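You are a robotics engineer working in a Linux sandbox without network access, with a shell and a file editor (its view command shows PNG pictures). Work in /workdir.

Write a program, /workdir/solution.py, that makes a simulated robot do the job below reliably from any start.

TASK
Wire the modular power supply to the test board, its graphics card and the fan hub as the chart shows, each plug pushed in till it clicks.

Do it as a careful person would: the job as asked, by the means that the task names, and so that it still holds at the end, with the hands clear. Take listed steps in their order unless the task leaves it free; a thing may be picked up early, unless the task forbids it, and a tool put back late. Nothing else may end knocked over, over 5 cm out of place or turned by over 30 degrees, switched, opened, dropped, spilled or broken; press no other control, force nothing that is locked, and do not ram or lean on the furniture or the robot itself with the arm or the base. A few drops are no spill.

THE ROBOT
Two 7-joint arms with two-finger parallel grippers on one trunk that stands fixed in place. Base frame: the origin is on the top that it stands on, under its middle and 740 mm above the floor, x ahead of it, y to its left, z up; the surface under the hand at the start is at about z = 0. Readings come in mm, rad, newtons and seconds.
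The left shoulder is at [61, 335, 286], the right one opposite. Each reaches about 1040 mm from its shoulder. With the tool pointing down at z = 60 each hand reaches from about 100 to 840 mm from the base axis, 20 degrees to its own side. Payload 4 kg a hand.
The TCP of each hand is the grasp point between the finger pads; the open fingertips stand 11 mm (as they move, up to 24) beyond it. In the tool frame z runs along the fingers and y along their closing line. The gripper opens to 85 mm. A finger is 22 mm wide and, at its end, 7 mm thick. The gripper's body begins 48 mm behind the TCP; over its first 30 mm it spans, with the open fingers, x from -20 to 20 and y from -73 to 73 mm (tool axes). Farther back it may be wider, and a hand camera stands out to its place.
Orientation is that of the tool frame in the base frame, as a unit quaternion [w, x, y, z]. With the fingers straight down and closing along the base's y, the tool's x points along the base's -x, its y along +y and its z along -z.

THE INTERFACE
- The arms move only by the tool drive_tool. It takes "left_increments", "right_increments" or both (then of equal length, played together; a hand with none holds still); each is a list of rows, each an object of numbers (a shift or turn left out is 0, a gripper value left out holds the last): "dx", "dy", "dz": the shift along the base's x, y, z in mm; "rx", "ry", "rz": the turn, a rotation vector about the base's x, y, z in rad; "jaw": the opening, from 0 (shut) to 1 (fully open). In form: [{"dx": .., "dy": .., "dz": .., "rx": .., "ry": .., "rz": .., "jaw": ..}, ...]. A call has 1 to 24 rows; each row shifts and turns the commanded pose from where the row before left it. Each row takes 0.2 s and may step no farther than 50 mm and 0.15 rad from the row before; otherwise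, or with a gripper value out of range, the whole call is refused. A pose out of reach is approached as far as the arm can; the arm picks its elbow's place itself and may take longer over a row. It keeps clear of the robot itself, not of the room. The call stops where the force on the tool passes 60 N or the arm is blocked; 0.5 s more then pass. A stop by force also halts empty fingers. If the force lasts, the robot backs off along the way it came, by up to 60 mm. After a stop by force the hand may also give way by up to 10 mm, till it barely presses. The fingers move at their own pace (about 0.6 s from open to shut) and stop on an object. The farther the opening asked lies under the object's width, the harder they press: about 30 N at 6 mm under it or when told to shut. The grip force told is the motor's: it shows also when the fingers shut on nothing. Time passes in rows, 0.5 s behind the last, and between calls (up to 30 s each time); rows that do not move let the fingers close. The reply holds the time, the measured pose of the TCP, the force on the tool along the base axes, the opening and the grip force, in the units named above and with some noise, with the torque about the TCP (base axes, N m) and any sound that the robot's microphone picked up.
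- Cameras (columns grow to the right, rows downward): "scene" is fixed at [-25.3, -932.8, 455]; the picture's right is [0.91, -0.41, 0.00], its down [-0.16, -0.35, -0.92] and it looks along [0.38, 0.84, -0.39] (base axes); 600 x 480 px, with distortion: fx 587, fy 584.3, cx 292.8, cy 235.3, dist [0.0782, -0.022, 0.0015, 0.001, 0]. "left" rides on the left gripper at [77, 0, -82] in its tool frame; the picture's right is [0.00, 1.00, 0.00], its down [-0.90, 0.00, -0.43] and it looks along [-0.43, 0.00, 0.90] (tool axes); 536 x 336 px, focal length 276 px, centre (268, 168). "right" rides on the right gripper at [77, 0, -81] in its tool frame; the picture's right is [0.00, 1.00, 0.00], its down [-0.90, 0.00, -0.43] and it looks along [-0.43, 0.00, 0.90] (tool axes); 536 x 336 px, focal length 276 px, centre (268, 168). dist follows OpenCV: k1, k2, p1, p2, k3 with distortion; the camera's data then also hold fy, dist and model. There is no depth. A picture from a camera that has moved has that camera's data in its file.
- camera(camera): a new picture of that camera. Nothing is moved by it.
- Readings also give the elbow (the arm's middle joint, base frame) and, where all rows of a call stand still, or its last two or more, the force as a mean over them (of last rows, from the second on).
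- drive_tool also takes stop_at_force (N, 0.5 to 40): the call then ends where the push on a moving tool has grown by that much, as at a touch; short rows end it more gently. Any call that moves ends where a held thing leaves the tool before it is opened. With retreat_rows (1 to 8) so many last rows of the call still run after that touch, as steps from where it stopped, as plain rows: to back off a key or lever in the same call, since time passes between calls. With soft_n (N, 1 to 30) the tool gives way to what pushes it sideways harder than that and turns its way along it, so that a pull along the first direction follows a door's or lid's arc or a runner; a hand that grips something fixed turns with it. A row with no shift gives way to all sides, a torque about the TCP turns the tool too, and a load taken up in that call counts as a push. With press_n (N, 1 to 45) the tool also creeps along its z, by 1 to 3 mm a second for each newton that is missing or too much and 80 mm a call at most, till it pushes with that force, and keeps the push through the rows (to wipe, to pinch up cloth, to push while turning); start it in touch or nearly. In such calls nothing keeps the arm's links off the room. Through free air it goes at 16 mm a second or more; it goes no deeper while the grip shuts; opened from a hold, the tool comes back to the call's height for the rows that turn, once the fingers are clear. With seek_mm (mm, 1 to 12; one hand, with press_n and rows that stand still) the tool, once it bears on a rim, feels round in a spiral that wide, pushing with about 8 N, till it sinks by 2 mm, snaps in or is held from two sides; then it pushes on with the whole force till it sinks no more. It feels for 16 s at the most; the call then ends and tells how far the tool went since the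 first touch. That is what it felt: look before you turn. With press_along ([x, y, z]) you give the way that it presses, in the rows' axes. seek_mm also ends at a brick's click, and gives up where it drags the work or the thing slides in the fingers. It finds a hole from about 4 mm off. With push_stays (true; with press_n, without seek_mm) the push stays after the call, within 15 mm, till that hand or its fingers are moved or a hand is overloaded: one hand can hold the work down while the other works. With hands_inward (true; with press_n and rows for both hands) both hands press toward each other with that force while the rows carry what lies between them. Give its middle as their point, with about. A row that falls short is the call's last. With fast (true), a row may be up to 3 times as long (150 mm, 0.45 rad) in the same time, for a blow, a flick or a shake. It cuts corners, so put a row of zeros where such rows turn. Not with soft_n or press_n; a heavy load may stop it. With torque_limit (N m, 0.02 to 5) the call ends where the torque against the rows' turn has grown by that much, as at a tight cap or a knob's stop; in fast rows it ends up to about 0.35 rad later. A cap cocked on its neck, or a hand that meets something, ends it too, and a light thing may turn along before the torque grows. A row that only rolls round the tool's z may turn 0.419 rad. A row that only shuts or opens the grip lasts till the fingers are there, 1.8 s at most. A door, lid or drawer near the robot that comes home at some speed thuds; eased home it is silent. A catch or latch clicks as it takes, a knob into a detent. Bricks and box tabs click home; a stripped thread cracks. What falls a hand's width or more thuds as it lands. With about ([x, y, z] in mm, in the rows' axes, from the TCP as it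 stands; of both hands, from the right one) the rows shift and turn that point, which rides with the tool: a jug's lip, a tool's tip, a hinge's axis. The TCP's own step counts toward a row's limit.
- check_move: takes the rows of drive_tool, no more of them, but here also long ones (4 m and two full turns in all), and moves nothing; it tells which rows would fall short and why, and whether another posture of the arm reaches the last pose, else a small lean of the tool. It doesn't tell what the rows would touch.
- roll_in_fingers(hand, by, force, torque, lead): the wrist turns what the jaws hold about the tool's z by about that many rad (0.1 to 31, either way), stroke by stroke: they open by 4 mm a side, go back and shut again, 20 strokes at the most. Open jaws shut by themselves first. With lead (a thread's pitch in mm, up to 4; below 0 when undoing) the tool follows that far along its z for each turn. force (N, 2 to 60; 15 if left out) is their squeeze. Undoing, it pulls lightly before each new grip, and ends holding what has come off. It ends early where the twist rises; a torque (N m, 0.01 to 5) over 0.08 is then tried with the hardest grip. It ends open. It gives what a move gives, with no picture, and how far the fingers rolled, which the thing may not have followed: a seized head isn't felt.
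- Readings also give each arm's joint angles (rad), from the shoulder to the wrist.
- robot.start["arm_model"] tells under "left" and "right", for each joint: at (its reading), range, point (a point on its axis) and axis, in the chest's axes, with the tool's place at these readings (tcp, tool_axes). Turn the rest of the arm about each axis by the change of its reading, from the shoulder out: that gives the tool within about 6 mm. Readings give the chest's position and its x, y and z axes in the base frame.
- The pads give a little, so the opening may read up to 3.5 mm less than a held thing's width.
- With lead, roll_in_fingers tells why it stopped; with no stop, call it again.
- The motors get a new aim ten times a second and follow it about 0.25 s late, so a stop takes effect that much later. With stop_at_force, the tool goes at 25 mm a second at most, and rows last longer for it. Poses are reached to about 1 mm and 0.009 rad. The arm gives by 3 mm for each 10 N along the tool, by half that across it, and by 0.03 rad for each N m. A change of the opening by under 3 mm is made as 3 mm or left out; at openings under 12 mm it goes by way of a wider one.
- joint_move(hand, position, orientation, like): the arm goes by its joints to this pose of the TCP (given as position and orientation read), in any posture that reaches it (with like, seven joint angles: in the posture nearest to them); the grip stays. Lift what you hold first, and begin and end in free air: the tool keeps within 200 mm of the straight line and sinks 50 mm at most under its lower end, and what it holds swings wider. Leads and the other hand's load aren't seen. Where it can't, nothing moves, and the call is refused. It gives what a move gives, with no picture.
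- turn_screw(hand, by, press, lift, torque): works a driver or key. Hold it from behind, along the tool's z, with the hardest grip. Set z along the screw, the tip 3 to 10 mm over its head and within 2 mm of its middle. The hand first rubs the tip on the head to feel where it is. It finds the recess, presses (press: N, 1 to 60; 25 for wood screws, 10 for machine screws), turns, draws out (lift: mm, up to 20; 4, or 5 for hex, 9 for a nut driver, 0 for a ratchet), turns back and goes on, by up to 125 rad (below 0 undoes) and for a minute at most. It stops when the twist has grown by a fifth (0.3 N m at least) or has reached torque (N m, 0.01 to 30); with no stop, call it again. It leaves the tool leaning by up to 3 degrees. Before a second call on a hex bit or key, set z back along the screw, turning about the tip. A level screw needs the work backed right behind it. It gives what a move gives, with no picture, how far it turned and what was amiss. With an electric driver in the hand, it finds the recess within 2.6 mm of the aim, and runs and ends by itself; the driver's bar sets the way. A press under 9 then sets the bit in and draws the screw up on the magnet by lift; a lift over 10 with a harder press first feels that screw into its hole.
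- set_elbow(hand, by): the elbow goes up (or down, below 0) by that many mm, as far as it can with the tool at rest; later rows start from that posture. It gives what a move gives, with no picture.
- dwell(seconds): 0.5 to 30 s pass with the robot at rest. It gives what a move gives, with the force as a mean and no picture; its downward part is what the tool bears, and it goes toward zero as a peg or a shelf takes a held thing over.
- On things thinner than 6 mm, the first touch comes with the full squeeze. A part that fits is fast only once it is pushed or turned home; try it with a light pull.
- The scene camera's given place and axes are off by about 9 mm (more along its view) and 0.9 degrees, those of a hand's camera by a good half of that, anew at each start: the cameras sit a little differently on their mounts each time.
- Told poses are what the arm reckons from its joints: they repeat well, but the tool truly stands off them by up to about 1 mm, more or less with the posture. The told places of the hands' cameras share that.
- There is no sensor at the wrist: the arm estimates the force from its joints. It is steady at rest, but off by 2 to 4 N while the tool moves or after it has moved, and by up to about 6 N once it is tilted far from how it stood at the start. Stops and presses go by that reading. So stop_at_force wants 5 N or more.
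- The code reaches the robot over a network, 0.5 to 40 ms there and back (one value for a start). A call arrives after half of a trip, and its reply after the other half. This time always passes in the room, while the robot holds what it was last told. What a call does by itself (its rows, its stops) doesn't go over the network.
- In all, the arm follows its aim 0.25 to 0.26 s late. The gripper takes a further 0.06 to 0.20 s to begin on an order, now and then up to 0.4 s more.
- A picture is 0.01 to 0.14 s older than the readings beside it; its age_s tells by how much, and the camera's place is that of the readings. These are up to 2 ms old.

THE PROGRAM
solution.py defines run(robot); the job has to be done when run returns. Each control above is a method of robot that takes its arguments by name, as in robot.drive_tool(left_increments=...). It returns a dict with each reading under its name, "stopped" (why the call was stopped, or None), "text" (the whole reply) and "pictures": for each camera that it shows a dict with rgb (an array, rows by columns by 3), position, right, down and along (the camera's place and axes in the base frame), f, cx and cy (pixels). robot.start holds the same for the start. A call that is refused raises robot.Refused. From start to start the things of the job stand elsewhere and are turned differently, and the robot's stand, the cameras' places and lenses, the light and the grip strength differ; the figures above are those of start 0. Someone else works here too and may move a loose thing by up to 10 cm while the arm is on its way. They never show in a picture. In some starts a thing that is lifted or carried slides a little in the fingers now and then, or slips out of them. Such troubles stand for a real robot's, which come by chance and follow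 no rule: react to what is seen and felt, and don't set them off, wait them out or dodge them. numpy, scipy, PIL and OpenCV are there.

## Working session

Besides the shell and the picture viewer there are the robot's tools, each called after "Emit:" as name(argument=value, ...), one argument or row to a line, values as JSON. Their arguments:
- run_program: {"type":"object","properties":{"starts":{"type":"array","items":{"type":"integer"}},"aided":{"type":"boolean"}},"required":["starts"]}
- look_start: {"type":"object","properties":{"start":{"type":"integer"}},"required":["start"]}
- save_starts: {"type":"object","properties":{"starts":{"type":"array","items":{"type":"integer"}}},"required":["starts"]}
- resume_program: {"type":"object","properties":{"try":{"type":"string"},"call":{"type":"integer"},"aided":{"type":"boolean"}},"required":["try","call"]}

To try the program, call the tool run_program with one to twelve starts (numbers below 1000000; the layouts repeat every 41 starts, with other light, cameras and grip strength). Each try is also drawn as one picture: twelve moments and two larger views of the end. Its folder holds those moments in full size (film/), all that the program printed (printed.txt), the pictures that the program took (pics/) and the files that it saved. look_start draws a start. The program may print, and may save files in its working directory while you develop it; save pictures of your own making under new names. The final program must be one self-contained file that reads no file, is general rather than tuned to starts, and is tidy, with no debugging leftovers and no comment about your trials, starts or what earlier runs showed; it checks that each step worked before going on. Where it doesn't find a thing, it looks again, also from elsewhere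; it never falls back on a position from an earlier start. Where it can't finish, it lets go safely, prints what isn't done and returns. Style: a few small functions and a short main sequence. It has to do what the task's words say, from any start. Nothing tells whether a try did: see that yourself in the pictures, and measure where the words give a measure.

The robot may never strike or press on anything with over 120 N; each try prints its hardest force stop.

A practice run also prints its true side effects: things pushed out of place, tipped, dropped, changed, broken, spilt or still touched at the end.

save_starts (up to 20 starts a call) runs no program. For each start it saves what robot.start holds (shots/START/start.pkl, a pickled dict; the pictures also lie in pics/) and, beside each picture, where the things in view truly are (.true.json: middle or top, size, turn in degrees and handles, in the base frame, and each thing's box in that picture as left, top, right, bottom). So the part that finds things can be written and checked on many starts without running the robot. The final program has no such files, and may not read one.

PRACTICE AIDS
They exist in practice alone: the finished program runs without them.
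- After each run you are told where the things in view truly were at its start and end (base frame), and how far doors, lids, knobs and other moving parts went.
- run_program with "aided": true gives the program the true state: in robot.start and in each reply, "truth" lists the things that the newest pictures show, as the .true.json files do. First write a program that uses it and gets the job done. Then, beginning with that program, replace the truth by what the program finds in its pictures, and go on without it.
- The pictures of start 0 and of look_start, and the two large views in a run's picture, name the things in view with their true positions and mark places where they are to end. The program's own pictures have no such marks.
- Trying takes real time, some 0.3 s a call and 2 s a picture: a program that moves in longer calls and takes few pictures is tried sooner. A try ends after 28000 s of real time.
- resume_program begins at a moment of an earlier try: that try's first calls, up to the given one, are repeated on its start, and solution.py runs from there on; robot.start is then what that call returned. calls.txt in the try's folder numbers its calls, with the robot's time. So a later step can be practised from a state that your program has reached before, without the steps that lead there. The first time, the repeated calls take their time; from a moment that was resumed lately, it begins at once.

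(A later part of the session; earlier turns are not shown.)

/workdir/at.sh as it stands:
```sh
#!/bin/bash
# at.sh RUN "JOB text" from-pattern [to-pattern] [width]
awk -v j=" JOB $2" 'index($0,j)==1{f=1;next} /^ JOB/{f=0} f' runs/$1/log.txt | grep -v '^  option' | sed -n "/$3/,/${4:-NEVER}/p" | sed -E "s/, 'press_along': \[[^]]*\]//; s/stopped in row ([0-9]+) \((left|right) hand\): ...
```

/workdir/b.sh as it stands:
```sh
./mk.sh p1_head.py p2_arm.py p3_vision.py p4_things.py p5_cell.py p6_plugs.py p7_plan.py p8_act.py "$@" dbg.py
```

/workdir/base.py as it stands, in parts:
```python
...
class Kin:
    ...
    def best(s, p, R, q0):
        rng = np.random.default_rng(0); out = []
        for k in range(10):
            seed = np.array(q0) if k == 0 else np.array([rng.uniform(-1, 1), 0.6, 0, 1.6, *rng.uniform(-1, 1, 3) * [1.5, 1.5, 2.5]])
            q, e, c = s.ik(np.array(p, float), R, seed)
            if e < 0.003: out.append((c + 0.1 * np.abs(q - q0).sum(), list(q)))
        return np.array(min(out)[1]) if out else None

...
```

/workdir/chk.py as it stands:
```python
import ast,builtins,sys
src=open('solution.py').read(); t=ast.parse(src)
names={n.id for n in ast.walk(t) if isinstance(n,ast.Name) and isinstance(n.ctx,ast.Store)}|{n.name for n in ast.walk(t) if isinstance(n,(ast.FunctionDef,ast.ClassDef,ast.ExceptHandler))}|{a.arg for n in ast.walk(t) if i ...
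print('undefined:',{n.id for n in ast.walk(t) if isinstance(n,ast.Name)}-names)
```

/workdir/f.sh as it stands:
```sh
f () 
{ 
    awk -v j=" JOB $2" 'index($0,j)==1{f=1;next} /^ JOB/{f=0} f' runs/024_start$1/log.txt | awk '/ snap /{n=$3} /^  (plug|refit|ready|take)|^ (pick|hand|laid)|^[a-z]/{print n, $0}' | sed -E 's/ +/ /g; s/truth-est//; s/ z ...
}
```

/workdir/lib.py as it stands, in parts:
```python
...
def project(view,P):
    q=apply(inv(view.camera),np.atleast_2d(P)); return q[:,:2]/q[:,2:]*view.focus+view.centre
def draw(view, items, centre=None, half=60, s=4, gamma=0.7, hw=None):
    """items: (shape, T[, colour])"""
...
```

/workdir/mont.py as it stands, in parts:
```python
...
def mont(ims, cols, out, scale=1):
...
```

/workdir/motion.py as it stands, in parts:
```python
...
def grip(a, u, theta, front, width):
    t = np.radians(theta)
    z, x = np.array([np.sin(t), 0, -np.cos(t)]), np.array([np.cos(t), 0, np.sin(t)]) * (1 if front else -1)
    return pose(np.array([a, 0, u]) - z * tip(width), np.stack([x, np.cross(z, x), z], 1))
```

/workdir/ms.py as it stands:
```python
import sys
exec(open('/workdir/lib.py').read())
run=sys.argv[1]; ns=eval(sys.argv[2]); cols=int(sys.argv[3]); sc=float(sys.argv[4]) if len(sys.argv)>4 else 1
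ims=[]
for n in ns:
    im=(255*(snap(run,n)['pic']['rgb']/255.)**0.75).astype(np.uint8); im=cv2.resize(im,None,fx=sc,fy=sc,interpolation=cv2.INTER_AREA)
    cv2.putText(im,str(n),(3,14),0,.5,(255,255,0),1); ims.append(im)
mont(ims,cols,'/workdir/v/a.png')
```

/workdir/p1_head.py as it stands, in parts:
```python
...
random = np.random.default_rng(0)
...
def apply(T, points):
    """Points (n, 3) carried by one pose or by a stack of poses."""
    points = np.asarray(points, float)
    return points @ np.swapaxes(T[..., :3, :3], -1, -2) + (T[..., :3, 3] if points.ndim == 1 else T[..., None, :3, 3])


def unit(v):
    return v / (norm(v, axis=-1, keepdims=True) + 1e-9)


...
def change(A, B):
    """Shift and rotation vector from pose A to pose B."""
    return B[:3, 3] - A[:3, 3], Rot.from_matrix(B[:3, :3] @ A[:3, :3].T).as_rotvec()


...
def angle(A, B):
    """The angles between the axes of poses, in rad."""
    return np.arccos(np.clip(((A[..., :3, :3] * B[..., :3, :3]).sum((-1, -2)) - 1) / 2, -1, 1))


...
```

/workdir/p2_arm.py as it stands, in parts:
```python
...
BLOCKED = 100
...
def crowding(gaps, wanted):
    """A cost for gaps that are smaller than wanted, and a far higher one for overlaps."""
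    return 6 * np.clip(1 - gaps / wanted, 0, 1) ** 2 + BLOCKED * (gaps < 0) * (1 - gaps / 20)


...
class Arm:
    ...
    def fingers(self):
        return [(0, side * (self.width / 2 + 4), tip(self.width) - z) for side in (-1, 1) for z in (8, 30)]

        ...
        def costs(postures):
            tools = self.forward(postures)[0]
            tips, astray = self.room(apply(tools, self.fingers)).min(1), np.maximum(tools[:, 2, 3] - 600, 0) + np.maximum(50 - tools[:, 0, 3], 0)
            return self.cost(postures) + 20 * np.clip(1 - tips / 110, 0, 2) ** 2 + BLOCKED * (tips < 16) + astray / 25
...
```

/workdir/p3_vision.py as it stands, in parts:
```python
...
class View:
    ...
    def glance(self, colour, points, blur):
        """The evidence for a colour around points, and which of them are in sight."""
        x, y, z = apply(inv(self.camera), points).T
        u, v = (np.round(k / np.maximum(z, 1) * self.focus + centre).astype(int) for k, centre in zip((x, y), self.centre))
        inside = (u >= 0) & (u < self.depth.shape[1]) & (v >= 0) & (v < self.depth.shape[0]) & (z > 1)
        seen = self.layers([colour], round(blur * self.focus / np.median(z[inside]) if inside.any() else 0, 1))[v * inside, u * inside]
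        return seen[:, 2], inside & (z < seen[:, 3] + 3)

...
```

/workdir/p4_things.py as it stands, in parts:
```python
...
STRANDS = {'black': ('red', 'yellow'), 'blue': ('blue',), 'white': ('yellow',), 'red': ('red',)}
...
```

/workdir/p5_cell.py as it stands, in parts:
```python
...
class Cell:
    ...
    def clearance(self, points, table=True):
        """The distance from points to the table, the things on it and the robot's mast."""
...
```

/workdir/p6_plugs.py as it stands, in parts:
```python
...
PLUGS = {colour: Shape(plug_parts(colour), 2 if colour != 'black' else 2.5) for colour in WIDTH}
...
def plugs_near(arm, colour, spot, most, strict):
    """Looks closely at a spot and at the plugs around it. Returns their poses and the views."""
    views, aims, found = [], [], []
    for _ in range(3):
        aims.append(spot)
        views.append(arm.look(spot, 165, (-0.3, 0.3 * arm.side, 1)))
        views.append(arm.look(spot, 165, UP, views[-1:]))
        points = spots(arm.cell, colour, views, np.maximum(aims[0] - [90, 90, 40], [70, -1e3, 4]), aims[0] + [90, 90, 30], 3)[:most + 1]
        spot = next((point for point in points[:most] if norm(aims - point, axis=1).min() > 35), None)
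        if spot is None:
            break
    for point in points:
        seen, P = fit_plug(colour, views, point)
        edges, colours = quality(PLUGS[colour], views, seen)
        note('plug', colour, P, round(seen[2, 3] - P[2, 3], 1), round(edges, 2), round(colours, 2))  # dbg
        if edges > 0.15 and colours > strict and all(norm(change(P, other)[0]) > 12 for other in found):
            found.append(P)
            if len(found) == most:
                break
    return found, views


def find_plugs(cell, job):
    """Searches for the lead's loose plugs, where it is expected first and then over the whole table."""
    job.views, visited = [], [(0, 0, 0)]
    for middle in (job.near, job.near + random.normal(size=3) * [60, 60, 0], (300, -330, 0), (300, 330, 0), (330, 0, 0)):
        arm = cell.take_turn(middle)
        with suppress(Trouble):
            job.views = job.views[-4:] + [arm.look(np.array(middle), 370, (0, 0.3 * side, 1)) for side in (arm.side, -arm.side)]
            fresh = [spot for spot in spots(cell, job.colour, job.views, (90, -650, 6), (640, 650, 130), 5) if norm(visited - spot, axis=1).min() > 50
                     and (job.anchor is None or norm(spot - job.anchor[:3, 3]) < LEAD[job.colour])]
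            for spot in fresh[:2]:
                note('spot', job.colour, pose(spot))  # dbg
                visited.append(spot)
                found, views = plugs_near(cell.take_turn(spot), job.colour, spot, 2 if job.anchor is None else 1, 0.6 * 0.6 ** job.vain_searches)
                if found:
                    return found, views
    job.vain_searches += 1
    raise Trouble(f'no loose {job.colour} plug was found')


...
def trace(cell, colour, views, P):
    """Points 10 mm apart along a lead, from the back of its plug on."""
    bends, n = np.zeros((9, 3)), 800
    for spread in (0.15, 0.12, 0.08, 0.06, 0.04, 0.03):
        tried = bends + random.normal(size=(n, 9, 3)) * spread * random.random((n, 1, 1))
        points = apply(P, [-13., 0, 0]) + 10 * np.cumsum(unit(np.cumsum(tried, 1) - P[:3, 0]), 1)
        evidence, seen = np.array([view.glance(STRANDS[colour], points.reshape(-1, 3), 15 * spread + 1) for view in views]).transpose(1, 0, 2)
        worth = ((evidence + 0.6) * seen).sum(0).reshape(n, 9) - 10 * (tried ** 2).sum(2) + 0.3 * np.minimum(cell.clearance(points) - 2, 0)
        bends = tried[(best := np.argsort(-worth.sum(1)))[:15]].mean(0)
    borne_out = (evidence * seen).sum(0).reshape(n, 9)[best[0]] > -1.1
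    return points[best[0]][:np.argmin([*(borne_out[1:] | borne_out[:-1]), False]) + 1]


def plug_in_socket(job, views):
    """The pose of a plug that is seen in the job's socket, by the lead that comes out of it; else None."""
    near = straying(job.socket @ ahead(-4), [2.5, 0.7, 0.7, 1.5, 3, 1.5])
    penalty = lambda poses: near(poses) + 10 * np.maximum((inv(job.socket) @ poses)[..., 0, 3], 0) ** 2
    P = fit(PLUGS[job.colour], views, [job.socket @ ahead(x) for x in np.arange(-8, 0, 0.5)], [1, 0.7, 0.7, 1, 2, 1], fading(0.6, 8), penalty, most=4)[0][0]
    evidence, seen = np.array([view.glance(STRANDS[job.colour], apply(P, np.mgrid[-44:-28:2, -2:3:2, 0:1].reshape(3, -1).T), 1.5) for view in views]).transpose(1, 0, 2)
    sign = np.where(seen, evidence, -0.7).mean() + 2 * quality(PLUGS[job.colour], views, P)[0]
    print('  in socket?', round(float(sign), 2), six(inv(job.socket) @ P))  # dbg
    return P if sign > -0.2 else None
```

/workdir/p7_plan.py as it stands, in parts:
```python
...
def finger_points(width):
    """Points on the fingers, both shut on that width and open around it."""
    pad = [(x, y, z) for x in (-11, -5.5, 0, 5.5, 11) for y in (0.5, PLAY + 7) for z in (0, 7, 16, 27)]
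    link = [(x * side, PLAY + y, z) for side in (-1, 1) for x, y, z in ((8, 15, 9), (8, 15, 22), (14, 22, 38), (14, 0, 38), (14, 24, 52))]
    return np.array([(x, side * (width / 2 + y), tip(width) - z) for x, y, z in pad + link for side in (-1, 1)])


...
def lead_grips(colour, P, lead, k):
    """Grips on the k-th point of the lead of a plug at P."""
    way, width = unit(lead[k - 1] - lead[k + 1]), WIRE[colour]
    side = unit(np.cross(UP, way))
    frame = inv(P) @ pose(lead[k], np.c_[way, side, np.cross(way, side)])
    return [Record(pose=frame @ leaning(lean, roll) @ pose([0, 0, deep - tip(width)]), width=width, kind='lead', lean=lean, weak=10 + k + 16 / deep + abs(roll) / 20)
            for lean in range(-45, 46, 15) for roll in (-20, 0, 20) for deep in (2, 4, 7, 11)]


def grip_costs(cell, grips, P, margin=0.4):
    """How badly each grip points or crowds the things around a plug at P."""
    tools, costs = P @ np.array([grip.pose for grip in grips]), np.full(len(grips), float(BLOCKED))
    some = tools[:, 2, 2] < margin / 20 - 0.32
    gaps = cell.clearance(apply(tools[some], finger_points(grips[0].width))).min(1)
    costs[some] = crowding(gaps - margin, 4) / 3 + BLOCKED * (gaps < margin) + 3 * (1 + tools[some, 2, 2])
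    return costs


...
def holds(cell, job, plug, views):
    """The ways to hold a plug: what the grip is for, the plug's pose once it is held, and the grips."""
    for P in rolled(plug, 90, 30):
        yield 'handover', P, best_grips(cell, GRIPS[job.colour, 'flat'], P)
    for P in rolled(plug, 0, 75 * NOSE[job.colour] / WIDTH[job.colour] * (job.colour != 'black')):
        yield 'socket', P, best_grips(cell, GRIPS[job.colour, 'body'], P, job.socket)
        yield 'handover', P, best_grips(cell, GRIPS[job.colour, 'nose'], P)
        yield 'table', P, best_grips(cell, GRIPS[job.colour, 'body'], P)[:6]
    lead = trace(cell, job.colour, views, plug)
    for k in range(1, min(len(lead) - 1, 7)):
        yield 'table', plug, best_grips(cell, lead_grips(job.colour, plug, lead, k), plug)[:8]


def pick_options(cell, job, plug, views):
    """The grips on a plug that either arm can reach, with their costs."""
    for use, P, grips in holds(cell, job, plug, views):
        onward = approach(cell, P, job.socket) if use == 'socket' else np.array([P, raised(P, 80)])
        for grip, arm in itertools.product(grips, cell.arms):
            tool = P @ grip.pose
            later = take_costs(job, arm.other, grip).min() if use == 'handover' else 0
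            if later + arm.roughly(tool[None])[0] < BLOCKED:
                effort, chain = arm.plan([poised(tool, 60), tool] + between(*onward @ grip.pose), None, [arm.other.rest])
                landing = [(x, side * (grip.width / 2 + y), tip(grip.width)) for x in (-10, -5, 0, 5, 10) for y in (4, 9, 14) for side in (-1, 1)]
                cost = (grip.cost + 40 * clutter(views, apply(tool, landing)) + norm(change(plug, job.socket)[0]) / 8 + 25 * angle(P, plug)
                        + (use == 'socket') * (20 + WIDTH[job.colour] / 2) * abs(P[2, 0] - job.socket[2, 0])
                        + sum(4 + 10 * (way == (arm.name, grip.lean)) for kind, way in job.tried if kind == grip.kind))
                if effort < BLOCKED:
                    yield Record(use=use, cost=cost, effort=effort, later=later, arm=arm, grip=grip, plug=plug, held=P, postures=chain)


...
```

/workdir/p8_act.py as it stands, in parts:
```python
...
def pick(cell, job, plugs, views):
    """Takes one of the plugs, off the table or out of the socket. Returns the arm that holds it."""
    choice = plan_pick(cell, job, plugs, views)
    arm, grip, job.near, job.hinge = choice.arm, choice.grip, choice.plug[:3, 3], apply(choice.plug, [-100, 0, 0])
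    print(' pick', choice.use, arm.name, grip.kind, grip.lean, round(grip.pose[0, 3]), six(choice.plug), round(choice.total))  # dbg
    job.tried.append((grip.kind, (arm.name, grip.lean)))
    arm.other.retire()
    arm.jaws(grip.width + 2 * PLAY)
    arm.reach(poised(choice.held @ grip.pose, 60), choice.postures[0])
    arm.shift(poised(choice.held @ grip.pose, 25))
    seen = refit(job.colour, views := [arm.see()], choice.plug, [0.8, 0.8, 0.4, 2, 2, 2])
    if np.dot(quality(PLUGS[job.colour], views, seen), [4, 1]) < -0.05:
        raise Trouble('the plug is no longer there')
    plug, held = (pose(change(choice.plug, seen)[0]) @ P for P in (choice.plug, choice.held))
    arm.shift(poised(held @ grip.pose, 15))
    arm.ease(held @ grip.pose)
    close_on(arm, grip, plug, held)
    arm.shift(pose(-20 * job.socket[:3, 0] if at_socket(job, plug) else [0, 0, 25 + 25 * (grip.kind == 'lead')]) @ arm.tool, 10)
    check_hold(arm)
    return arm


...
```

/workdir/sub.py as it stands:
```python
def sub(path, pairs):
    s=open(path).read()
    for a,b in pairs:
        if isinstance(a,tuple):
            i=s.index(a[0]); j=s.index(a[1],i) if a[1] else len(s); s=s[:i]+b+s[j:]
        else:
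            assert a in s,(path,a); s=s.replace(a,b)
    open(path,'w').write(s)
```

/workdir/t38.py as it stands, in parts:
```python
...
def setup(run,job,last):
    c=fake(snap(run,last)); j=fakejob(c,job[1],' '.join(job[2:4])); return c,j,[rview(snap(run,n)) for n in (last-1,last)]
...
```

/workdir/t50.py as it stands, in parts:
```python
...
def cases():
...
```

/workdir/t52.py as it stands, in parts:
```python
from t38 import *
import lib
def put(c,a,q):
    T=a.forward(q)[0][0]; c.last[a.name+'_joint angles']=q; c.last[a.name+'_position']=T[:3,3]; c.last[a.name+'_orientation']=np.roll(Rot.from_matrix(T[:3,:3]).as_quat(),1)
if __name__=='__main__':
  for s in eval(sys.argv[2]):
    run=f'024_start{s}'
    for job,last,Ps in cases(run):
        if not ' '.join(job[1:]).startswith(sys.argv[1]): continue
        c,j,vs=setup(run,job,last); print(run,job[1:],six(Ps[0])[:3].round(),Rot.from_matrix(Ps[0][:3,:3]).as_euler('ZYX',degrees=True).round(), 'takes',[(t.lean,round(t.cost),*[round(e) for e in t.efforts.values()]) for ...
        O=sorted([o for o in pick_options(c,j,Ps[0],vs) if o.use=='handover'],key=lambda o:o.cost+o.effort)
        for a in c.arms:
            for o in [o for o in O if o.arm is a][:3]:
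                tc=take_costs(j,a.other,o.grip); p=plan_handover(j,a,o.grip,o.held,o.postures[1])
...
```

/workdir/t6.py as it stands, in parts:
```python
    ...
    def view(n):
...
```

```bash
cd /workdir && source f.sh; f 38 "red power supply 0"; f 38 "red power supply 1"; ./at.sh 024_start38 "red power supply 1" "pick" "way" 150 | tail -8; python3 ms.py 024_start38 "[178,179,180,181,182,189]" 3 1
```

```text
157 plug red [397. 136.9 10.6] [64 35 89] -0.1 0.34 0.53 |  [0.8 -0.2 0.3] yaw -25.0 tilt 54
157 plug red [398.1 132.4 25.4] [46 -3 95] 0.0 0.18 0.12 |  [5.1 -10.2 -0.8] yaw -25.0 tilt 54
159 plug red [397.1 136.9 10.5] [64 35 89] -0.9 0.36 0.57 |  [0.7 -0.2 0.2] yaw -25.0 tilt 54
159 plug red [396.7 136.9 11.3] [67 38 104] 1.4 0.22 0.5 |  [1.3 -0.6 0.5] yaw -25.0 tilt 54
165 plug red [396.8 136.9 10.6] [64 35 88] -0.9 0.32 0.54 |  [0.9 -0.3 0.5] yaw -25.0 tilt 54
165 plug red [396.8 136.9 10.3] [65 32 89] -0.1 0.28 0.54 |  [0.8 0.5 0.4] yaw -25.0 tilt 54
167 plug red [352.9 51.8 53.8] [63 13 44] 0.0 0.31 -0.1 |  [104.3 -15.4 -12.6] yaw -25.0 tilt 54
167 plug red [344.1 33.7 66. ] [63 0 -11] 0.0 0.29 -0.12 |  [-96.5 38.4 67.9] yaw 180.0 tilt 5
175 red plug, power supply: no loose red plug was found
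181 plug red [397.3 137.1 10.6] [64 35 88] -0.2 0.33 0.52 |  [0.6 -0.4 0.2] yaw -25.0 tilt 54
181 pick lead left lead -15 -80 [397.3 137.1 10.6 57.7 68.3 23.4] 88
182 refit red [397.3 137.1 10.6] [64 35 88] [-0. -0. -0. -0. -0. -0.] 0 0 [0. 0.] |  [0.6 -0.4 0.2] yaw -25.0 tilt 54
182 red plug, power supply: something is in the way of the left hand
#1266 jm l 2322.6 [378.4,100.9,125.4] e 0.4 dq 0.09 F [-1.8,1.1,0.5] w 20.5 
#1267 dr l 2324.5 [373.8,91.8,92.3] F [0.8,1.3,1.3] w 20.5 0.0 {saf: 20} 
#1268 snap 182 left
refit red [397.3 137.1 10.6] [64 35 88] [-0. -0. -0. -0. -0. -0.] 0 0 [0. 0.] | truth-est [ 0.6 -0.4 0.2] yaw -25.0 tilt 54 z [-1.0,32.0]
#1269 dr l 2326.0 [372.5,90.9,82.4] F [0.0,0.8,1.6] w 20.5 0.0 {saf: 20} 
#1270 dr l 2328.0 [373.0,87.7,72.8] F [-0.6,1.0,1.1] w 20.5 0.2 {saf: 8} STOP6 touch
#1271 dr l 2328.9 [373.3,87.4,72.6] F [1.6,3.3,10.8] w 20.8 0.3 {saf: 14} 
red plug,power supply: something is in the way of the left hand
```

View /workdir/v/a.png

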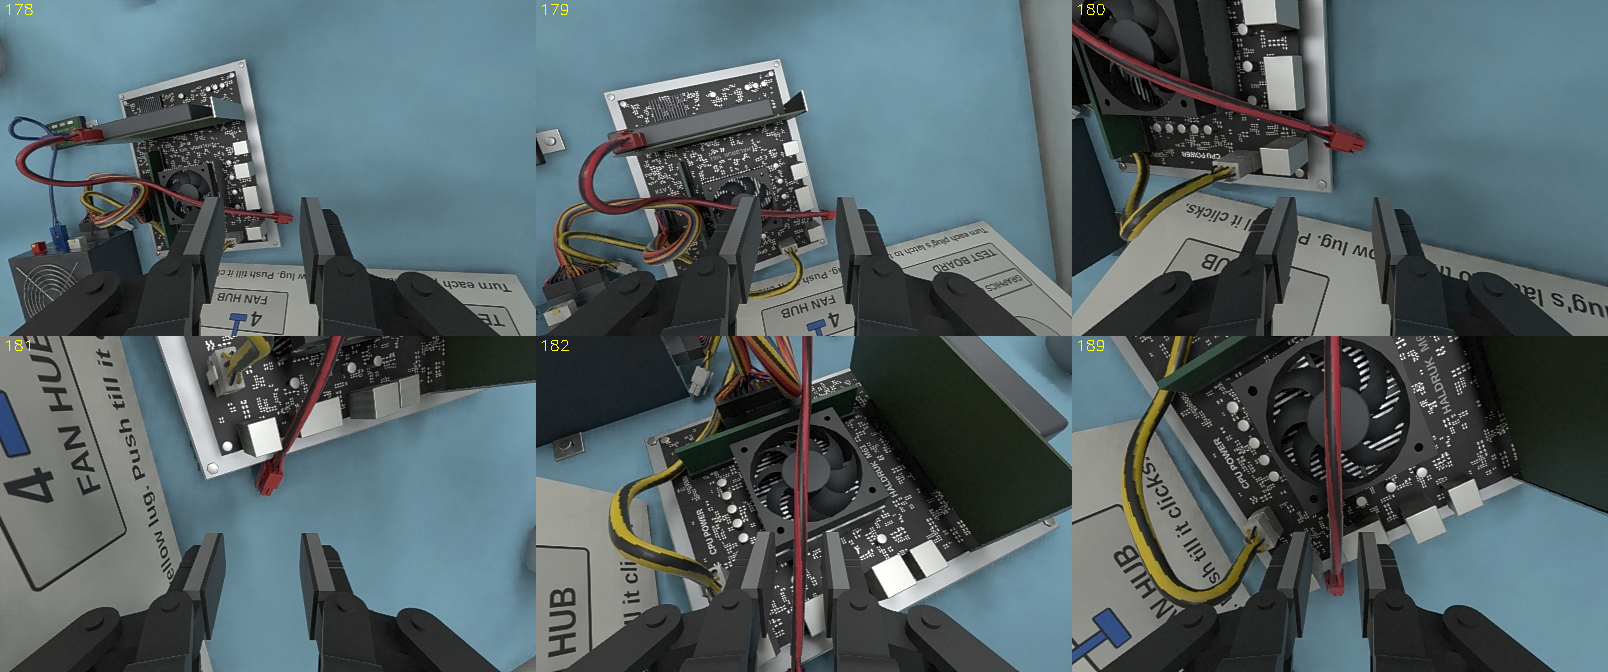

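```bash
cd /workdir && cat > t61.py <<'E'
import re,glob,numpy as np,sys
R=[]
for f in sorted(glob.glob(f'runs/{sys.argv[1]}_start*/log.txt')):
    for l in open(f):
        if l.startswith('  plug'):
            m=re.match(r'  plug (\w+) \[(.*?)\] \[(.*?)\] (\S+) (\S+) (\S+)\s*(\| truth-est \[(.*?)\])?',l)
            d=np.linalg.norm([float(x) for x in m.group(8).split()]) if m.group(8) else 999
            R.append((m.group(1),float(m.group(5)),float(m.group(6)),d,float(m.group(2).split()[2])))
for c in ('black','blue','white','red'):
    T=sorted((r[2],r[1],round(r[3]),round(r[4])) for r in R if r[0]==c and r[3]<6); F=sorted(((r[2],r[1],round(r[3]),round(r[4])) for r in R if r[0]==c and r[3]>=6),reverse=True)
    print(c,'true',len(T),T[:12]); print('   false',len(F),F[:16])
E
python3 t61.py 024
```

```text
black true 68 [(-0.04, 0.22, 6, 29), (-0.0, 0.24, 4, 29), (0.02, 0.21, 2, 31), (0.02, 0.21, 2, 31), (0.04, 0.15, 3, 22), (0.28, 0.29, 1, 25), (0.28, 0.29, 1, 100), (0.31, 0.33, 1, 25), (0.33, 0.28, 1, 25), (0.37, 0.18, 5, 30), (0.5, 0.2, 2, 27), (0.53, 0.11, 3, 6)]
   false 84 [(0.59, 0.08, 10, 35), (0.55, 0.07, 236, 121), (0.54, 0.0, 287, 51), (0.48, 0.18, 17, 86), (0.4, 0.02, 288, 29), (0.31, 0.14, 24, 32), (0.31, 0.11, 11, 7), (0.3, 0.13, 24, 30), (0.3, 0.13, 9, 34), (0.28, 0.24, 163, 14), (0.28, 0.08, 16, 34), (0.27, 0.13, 31, 40), (0.27, 0.13, 7, 114), (0.24, 0.08, 12, 12), (0.24, 0.04, 11, 35), (0.22, 0.16, 50, 55)]
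blue true 44 [(0.59, 0.33, 5, 14), (0.68, 0.34, 1, 6), (0.69, 0.36, 2, 5), (0.71, 0.35, 1, 5), (0.71, 0.35, 1, 6), (0.75, 0.35, 0, 6), (0.75, 0.36, 1, 5), (0.77, 0.3, 5, 8), (0.77, 0.39, 1, 5), (0.78, 0.43, 1, 10), (0.79, 0.35, 2, 5), (0.8, 0.35, 1, 6)]
   false 2 [(0.47, 0.19, 9, 17), (0.37, 0.21, 20, 22)]
white true 63 [(0.32, 0.35, 1, 28), (0.33, 0.34, 1, 28), (0.33, 0.35, 1, 29), (0.37, 0.28, 3, 28), (0.4, 0.36, 1, 30), (0.4, 0.37, 1, 30), (0.45, 0.24, 2, 38), (0.45, 0.35, 2, 28), (0.45, 0.37, 1, 12), (0.47, 0.22, 2, 38), (0.48, 0.21, 2, 40), (0.56, 0.35, 1, 12)]
   false 68 [(0.86, 0.02, 247, 42), (0.82, 0.05, 244, 10), (0.82, 0.02, 236, 18), (0.82, 0.02, 189, 11), (0.8, 0.03, 220, 18), (0.69, 0.04, 185, 11), (0.63, 0.12, 141, 8), (0.42, 0.07, 79, 58), (0.39, 0.14, 82, 12), (0.38, 0.15, 41, 26), (0.35, 0.17, 52, 22), (0.28, 0.16, 11, 29), (0.28, 0.14, 37, 25), (0.27, 0.22, 55, 21), (0.25, 0.22, 18, 13), (0.24, 0.18, 55, 20)]
red true 65 [(0.22, 0.14, 6, 9), (0.5, 0.22, 2, 11), (0.5, 0.36, 0, 9), (0.52, 0.33, 1, 11), (0.53, 0.26, 2, 96), (0.53, 0.34, 1, 11), (0.54, 0.28, 1, 10), (0.54, 0.32, 1, 11), (0.54, 0.33, 1, 11), (0.54, 0.33, 2, 9), (0.54, 0.35, 1, 11), (0.57, 0.36, 1, 10)]
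   false 40 [(0.54, 0.22, 7, 11), (0.51, 0.22, 7, 15), (0.48, 0.17, 7, 9), (0.31, 0.22, 91, 20), (0.28, 0.21, 11, 58), (0.19, 0.22, 20, 17), (0.14, 0.19, 11, 18), (0.12, 0.18, 11, 25), (0.11, 0.19, 30, 28), (0.07, 0.18, 7, 9), (0.04, 0.22, 23, 23), (0.02, 0.22, 119, 36), (0.02, 0.17, 67, 19), (-0.01, 0.29, 146, 11), (-0.01, 0.19, 23, 27), (-0.01, 0.18, 12, 137)]
```

```bash
cd /workdir && cat > e3.py <<'E'
from sub import sub
sub('p6_plugs.py', [
("if edges > 0.15 and colours > strict and all(", "if edges * (colours + 0.3) > strict and all("),
("0.6 * 0.6 ** job.vain_searches", "0.19 * 0.75 ** job.vain_searches"),
(("    bends, n = np.zeros((9, 3)), 800", "def plug_in_socket"), """    bends, n = np.zeros((12, 3)), 1000
    for spread in (0.15, 0.12, 0.1, 0.08, 0.06, 0.04, 0.03):
        tried = bends + random.normal(size=(n, 12, 3)) * spread * random.random((n, 1, 1))
        points = apply(P, [-13., 0, 0]) + 10 * np.cumsum(unit(np.cumsum(tried, 1) - P[:3, 0]), 1)
        evidence, seen = np.array([view.glance(STRANDS[colour], points.reshape(-1, 3), 15 * spread + 1) for view in views]).transpose(1, 0, 2)
        worth = ((evidence + 0.6) * seen).sum(0).reshape(n, -1) - 10 * (tried ** 2).sum(2) + 0.3 * np.minimum(cell.clearance(points) - 2, 0)
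        bends = tried[(best := np.argsort(-worth.sum(1)))[:15]].mean(0)
    borne_out = (evidence * seen).sum(0).reshape(n, -1)[best[0]] > -1.1
    return points[best[0]][:np.argmin([*(borne_out[1:] | borne_out[:-1]), False]) + 1]


"""),
])
sub('p7_plan.py', [
("""    gaps = cell.clearance(apply(tools[some], finger_points(grips[0].width))).min(1)
""", """    fingers = apply(tools[some], finger_points(grips[0].width))
    gaps = np.minimum(fingers[..., 2], cell.clearance(fingers, table=False) - 5 * (grips[0].kind == 'lead')).min(1)
"""),
("for k in range(1, min(len(lead) - 1, 7)):", "for k in range(1, len(lead) - 1):"),
("weak=10 + k + 16 / deep", "weak=10 + k / 2 + 16 / deep"),
("""                        + sum(4 + 10 * (way == (arm.name, grip.lean)) for kind, way in job.tried if kind == grip.kind))
""", """                        + sum(3 + 10 * (angle(T, tool) < 0.15) + 6 * (norm(change(T, tool)[0]) < 15) for kind, T in job.tried if kind == grip.kind))
"""),
])
sub('p8_act.py', [("job.tried.append((grip.kind, (arm.name, grip.lean)))", "job.tried.append((grip.kind, choice.held @ grip.pose))")])
E
python3 e3.py; ./b.sh; python3 chk.py; python3 t38.py "red power supply" 024_start38 024_start25 024_start37 024_start3 | grep -v '^$' | cut -c1-170 | grep -v option
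```

```text
undefined: set()
024_start38 ['red', 'power', 'supply', '1'] 181 -> table left lead 30 cost 64 1 149 [397. 137.  11.  58.  68.  23.] 1s
024_start38 ['red', 'power', 'supply', '2'] 188 -> table left lead 30 cost 71 1 156 [397. 137.  11.  57.  68.  23.] 1s
024_start38 ['red', 'power', 'supply', '3'] 195 -> table left lead 30 cost 70 1 155 [397. 137.  11.  57.  68.  24.] 1s
024_start25 ['red', 'power', 'supply', '0'] 160 -> handover right flat 10 cost 61 5 108 [315. 100.  10. -95. -21.  63.] 3s
024_start25 ['red', 'power', 'supply', '1'] 167 -> handover right flat 10 cost 65 6 115 [203. 144.   9. -83. -59.  84.] 4s
024_start25 ['red', 'power', 'supply', '2'] 184 -> table left lead 45 cost 31 5 119 [ 174. -326.    9.  -62.   60.  -45.] 1s
024_start25 ['red', 'power', 'supply', '3'] 191 -> table left lead 0 cost 31 13 123 [ 174. -323.    9.  -65.   60.  -42.] 1s
024_start37 ['red', 'power', 'supply', '0'] 102 -> table left body 160 cost 66 6 154 [ 223.  192.   10. -110.  -99.   70.] 3s
024_start37 ['red', 'power', 'supply', '1'] 109 -> socket left body 20 cost 67 8 75 [290. 236.   6. -14.  11.  88.] 10s
024_start37 ['JOB', 'red', 'power', 'supply', '2'] no hand can get at the red plug
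024_start3 ['JOB', 'red', 'power', 'supply', '0'] no hand can get at the red plug
024_start3 ['red', 'power', 'supply', '3'] 170 -> table left lead 0 cost 13 1 99 [ 371. -129.   70.   89.   -6.   -3.] 3s
```

```bash
cd /workdir && cat > t62.py <<'E'
from t52 import *
ims=[]
for run,name in eval(sys.argv[1]):
    for job,last,Ps in cases(run):
        if not ' '.join(job[1:]).startswith(name): continue
        c,j,vs=setup(run,job,last); Ls=[trace(c,j.colour,vs,Ps[0]) for _ in range(3)]
        print(run,job[1:],[len(L) for L in Ls],Ls[0][::2].round().tolist(),c.clearance(Ls[0],False).round())
        for v in vs:
            im=draw(v,[(PLUGS[j.colour],Ps[0])],apply(Ps[0],[-50.,0,0]),110,1.8); cc=project(v,apply(Ps[0],[-50.,0,0]))[0]
            for L,col in zip(Ls,((0,255,0),(0,255,255),(255,0,255))):
                for p in project(v,L): cv2.circle(im,tuple(int(k) for k in (p-cc+110)*1.8),2,col,-1)
            ims.append(im)
mont(ims,4,'v/a.png')
E
python3 t62.py "[('024_start37','red power supply 2'),('024_start3','red power supply 0'),('024_start38','red power supply 1'),('024_start25','red power supply 2'),('024_start17','white power supply 3'),('024_start10','black power supply 2')]"
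```

```text
024_start37 ['red', 'power', 'supply', '2'] [6, 6, 5] [[312.0, -119.0, 11.0], [295.0, -108.0, 13.0], [279.0, -96.0, 14.0]] [15. 16. 15. 17. 18. 15.]
024_start3 ['red', 'power', 'supply', '0'] [12, 12, 12] [[181.0, 138.0, 15.0], [190.0, 121.0, 20.0], [198.0, 103.0, 26.0], [205.0, 85.0, 30.0], [214.0, 68.0, 35.0], [224.0, 51.0, 37.0]] [ 7.  9.  7.  4.  6.  9. 11. 13. 15. 17. 16. 12.]
024_start38 ['red', 'power', 'supply', '1'] [12, 12, 12] [[389.0, 120.0, 24.0], [382.0, 106.0, 36.0], [374.0, 92.0, 48.0], [365.0, 77.0, 57.0], [356.0, 61.0, 66.0], [345.0, 46.0, 74.0]] [ 9. 10. 11.  7.  3.  6. 13.  6.  7. 12. 16. 20.]
024_start25 ['red', 'power', 'supply', '2'] [12, 12, 12] [[167.0, -305.0, 15.0], [160.0, -288.0, 22.0], [155.0, -270.0, 29.0], [155.0, -251.0, 37.0], [160.0, -233.0, 43.0], [167.0, -215.0, 49.0]] [36. 28. 22. 20. 21. 23. 20. 22. 26. 31. 24. 20.]
024_start17 ['white', 'power', 'supply', '3'] [12, 12, 12] [[380.0, -141.0, 19.0], [367.0, -129.0, 28.0], [354.0, -116.0, 36.0], [342.0, -103.0, 46.0], [331.0, -89.0, 55.0], [320.0, -76.0, 65.0]] [35. 34. 35. 38. 43. 49. 56. 59. 60. 63. 67. 61.]
024_start10 ['black', 'power', 'supply', '2'] [12, 12, 12] [[355.0, -61.0, 24.0], [362.0, -43.0, 29.0], [370.0, -26.0, 37.0], [381.0, -12.0, 46.0], [392.0, 0.0, 57.0], [404.0, 12.0, 68.0]] [37. 30. 26. 25. 19. 14. 15. 19. 24. 25. 23. 24.]
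```

View /workdir/v/a.png

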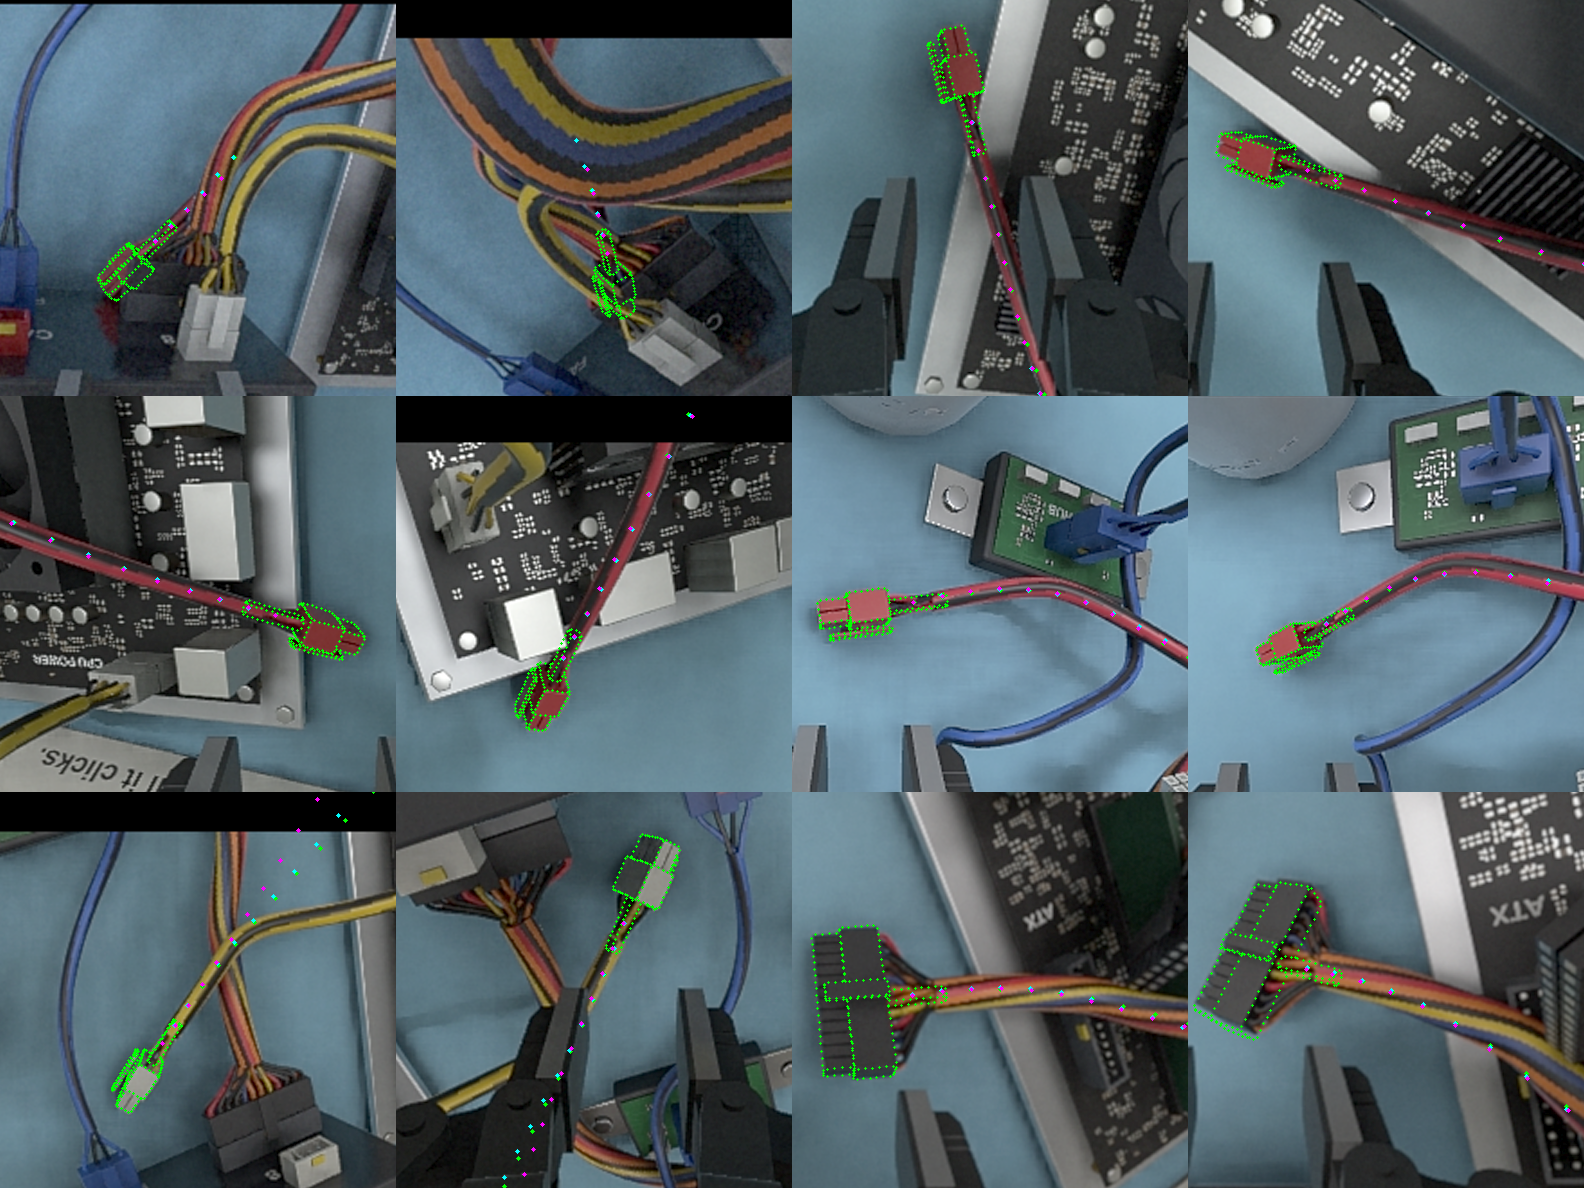

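```bash
cd /workdir && cat > e4.py <<'E'
from sub import sub
sub('p6_plugs.py', [
("borne_out = (evidence * seen).sum(0).reshape(n, -1)[best[0]] > -1.1", "borne_out = ((evidence + 0.65) * seen).sum(0).reshape(n, -1)[best[0]] > 0"),
])
sub('p7_plan.py', [("for roll in (-20, 0, 20) for deep", "for roll in (-40, -20, 0, 20, 40) for deep")])
E
python3 e4.py; ./b.sh; python3 chk.py; python3 t62.py "[('024_start37','red power supply 2'),('024_start3','red power supply 0'),('024_start38','red power supply 1'),('024_start25','red power supply 2'),('024_start17','white power supply 3'),('024_start10','black power supply 2')]" | cut -c1-70; python3 t38.py "red power supply 0" 024_start3 | cut -c1-170
```

```text
undefined: set()
024_start37 ['red', 'power', 'supply', '2'] [6, 6, 5] [[312.0, -119.0,
024_start3 ['red', 'power', 'supply', '0'] [12, 12, 12] [[181.0, 138.0
024_start38 ['red', 'power', 'supply', '1'] [12, 12, 12] [[389.0, 120.
024_start25 ['red', 'power', 'supply', '2'] [12, 12, 12] [[167.0, -305
024_start17 ['white', 'power', 'supply', '3'] [8, 8, 7] [[380.0, -141.
024_start10 ['black', 'power', 'supply', '2'] [12, 12, 12] [[355.0, -6
024_start3 ['JOB', 'red', 'power', 'supply', '0'] no hand can get at the red plug
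```

```bash
cd /workdir && cat > e5.py <<'E'
from sub import sub
sub('p7_plan.py', [
("""    fingers = apply(tools[some], finger_points(grips[0].width))
    gaps = np.minimum(fingers[..., 2], cell.clearance(fingers, table=False) - 5 * (grips[0].kind == 'lead')).min(1)
    costs[some] = crowding(gaps - margin, 4) / 3 + BLOCKED * (gaps < margin) + 3 * (1 + tools[some, 2, 2])
""", """    fingers = apply(tools[some], finger_points(grips[0].width))
    gaps = cell.clearance(fingers).min(1)
    costs[some] = crowding(gaps - margin, 4) / 3 + BLOCKED * (gaps < margin) + 3 * (1 + tools[some, 2, 2])
    if grips[0].kind == 'lead':
        costs[some] += 3 * crowding(cell.clearance(fingers, table=False).min(1), 12)
""")])
E
python3 e5.py; ./b.sh; python3 chk.py; python3 t38.py "red power supply 0" 024_start3 | cut -c1-170;  python3 t38.py "red power supply 1" 024_start38 | cut -c1-170; python3 t38.py "red power supply 2" 024_start37 | cut -c1-170
```

```text
undefined: set()
024_start3 ['red', 'power', 'supply', '0'] 110 -> table left lead 15 cost 75 6 163 [172. 159.   9. -65. -75. 100.] 2s
  option table left lead 15 [ 1.  -0.2  0.1] -78 75.1 5.5 162.9
  option table left lead 15 [-1.   0.2 -0.1] -78 75.1 7.4 163.8
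  option table left lead 15 [ 1.  -0.3  0.2] -100 75.9 7.3 164.6
  option table left lead 15 [-1.   0.3 -0.2] -100 75.9 9.2 165.5
  option table right lead 15 [-1.   0.2 -0.1] -78 75.1 3.7 171.9
  option table right lead 15 [ 1.  -0.2  0.1] -78 75.1 5.1 172.7
  option table right lead 0 [ 1. -0.  0.] -94 75.6 6.0 173.6
  option table right lead 0 [-1.   0.  -0.1] -104 75.9 6.5 174.1
  option table right lead 0 [-1.  0. -0.] -94 75.6 6.9 174.1

024_start38 ['red', 'power', 'supply', '1'] 181 -> table left lead 30 cost 64 1 150 [397. 137.  11.  58.  68.  23.] 2s
  option table left lead 30 [-0.8 -0.6 -0.2] -133 64.3 0.7 149.7
  option table left lead 30 [0.8 0.6 0.2] -133 64.3 3.1 150.9
  option table right lead 30 [-0.8 -0.6 -0.2] -133 64.3 1.6 160.1
  option table right lead 30 [0.8 0.6 0.2] -133 64.3 2.5 160.6

024_start37 ['red', 'power', 'supply', '2'] 121 -> table left lead 15 cost 50 8 139 [ 330. -132.    9.   61.  -14.  -35.] 3s
  option table left lead 15 [-1.  -0.2 -0.1] -48 50.3 8.2 139.4
  option table left lead 15 [1.  0.2 0.1] -48 50.3 10.9 140.8
  option table right lead 15 [1.  0.2 0.1] -48 50.3 10.1 150.4
  option table right lead 15 [-1.  -0.2 -0.1] -48 50.3 10.3 150.5
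```

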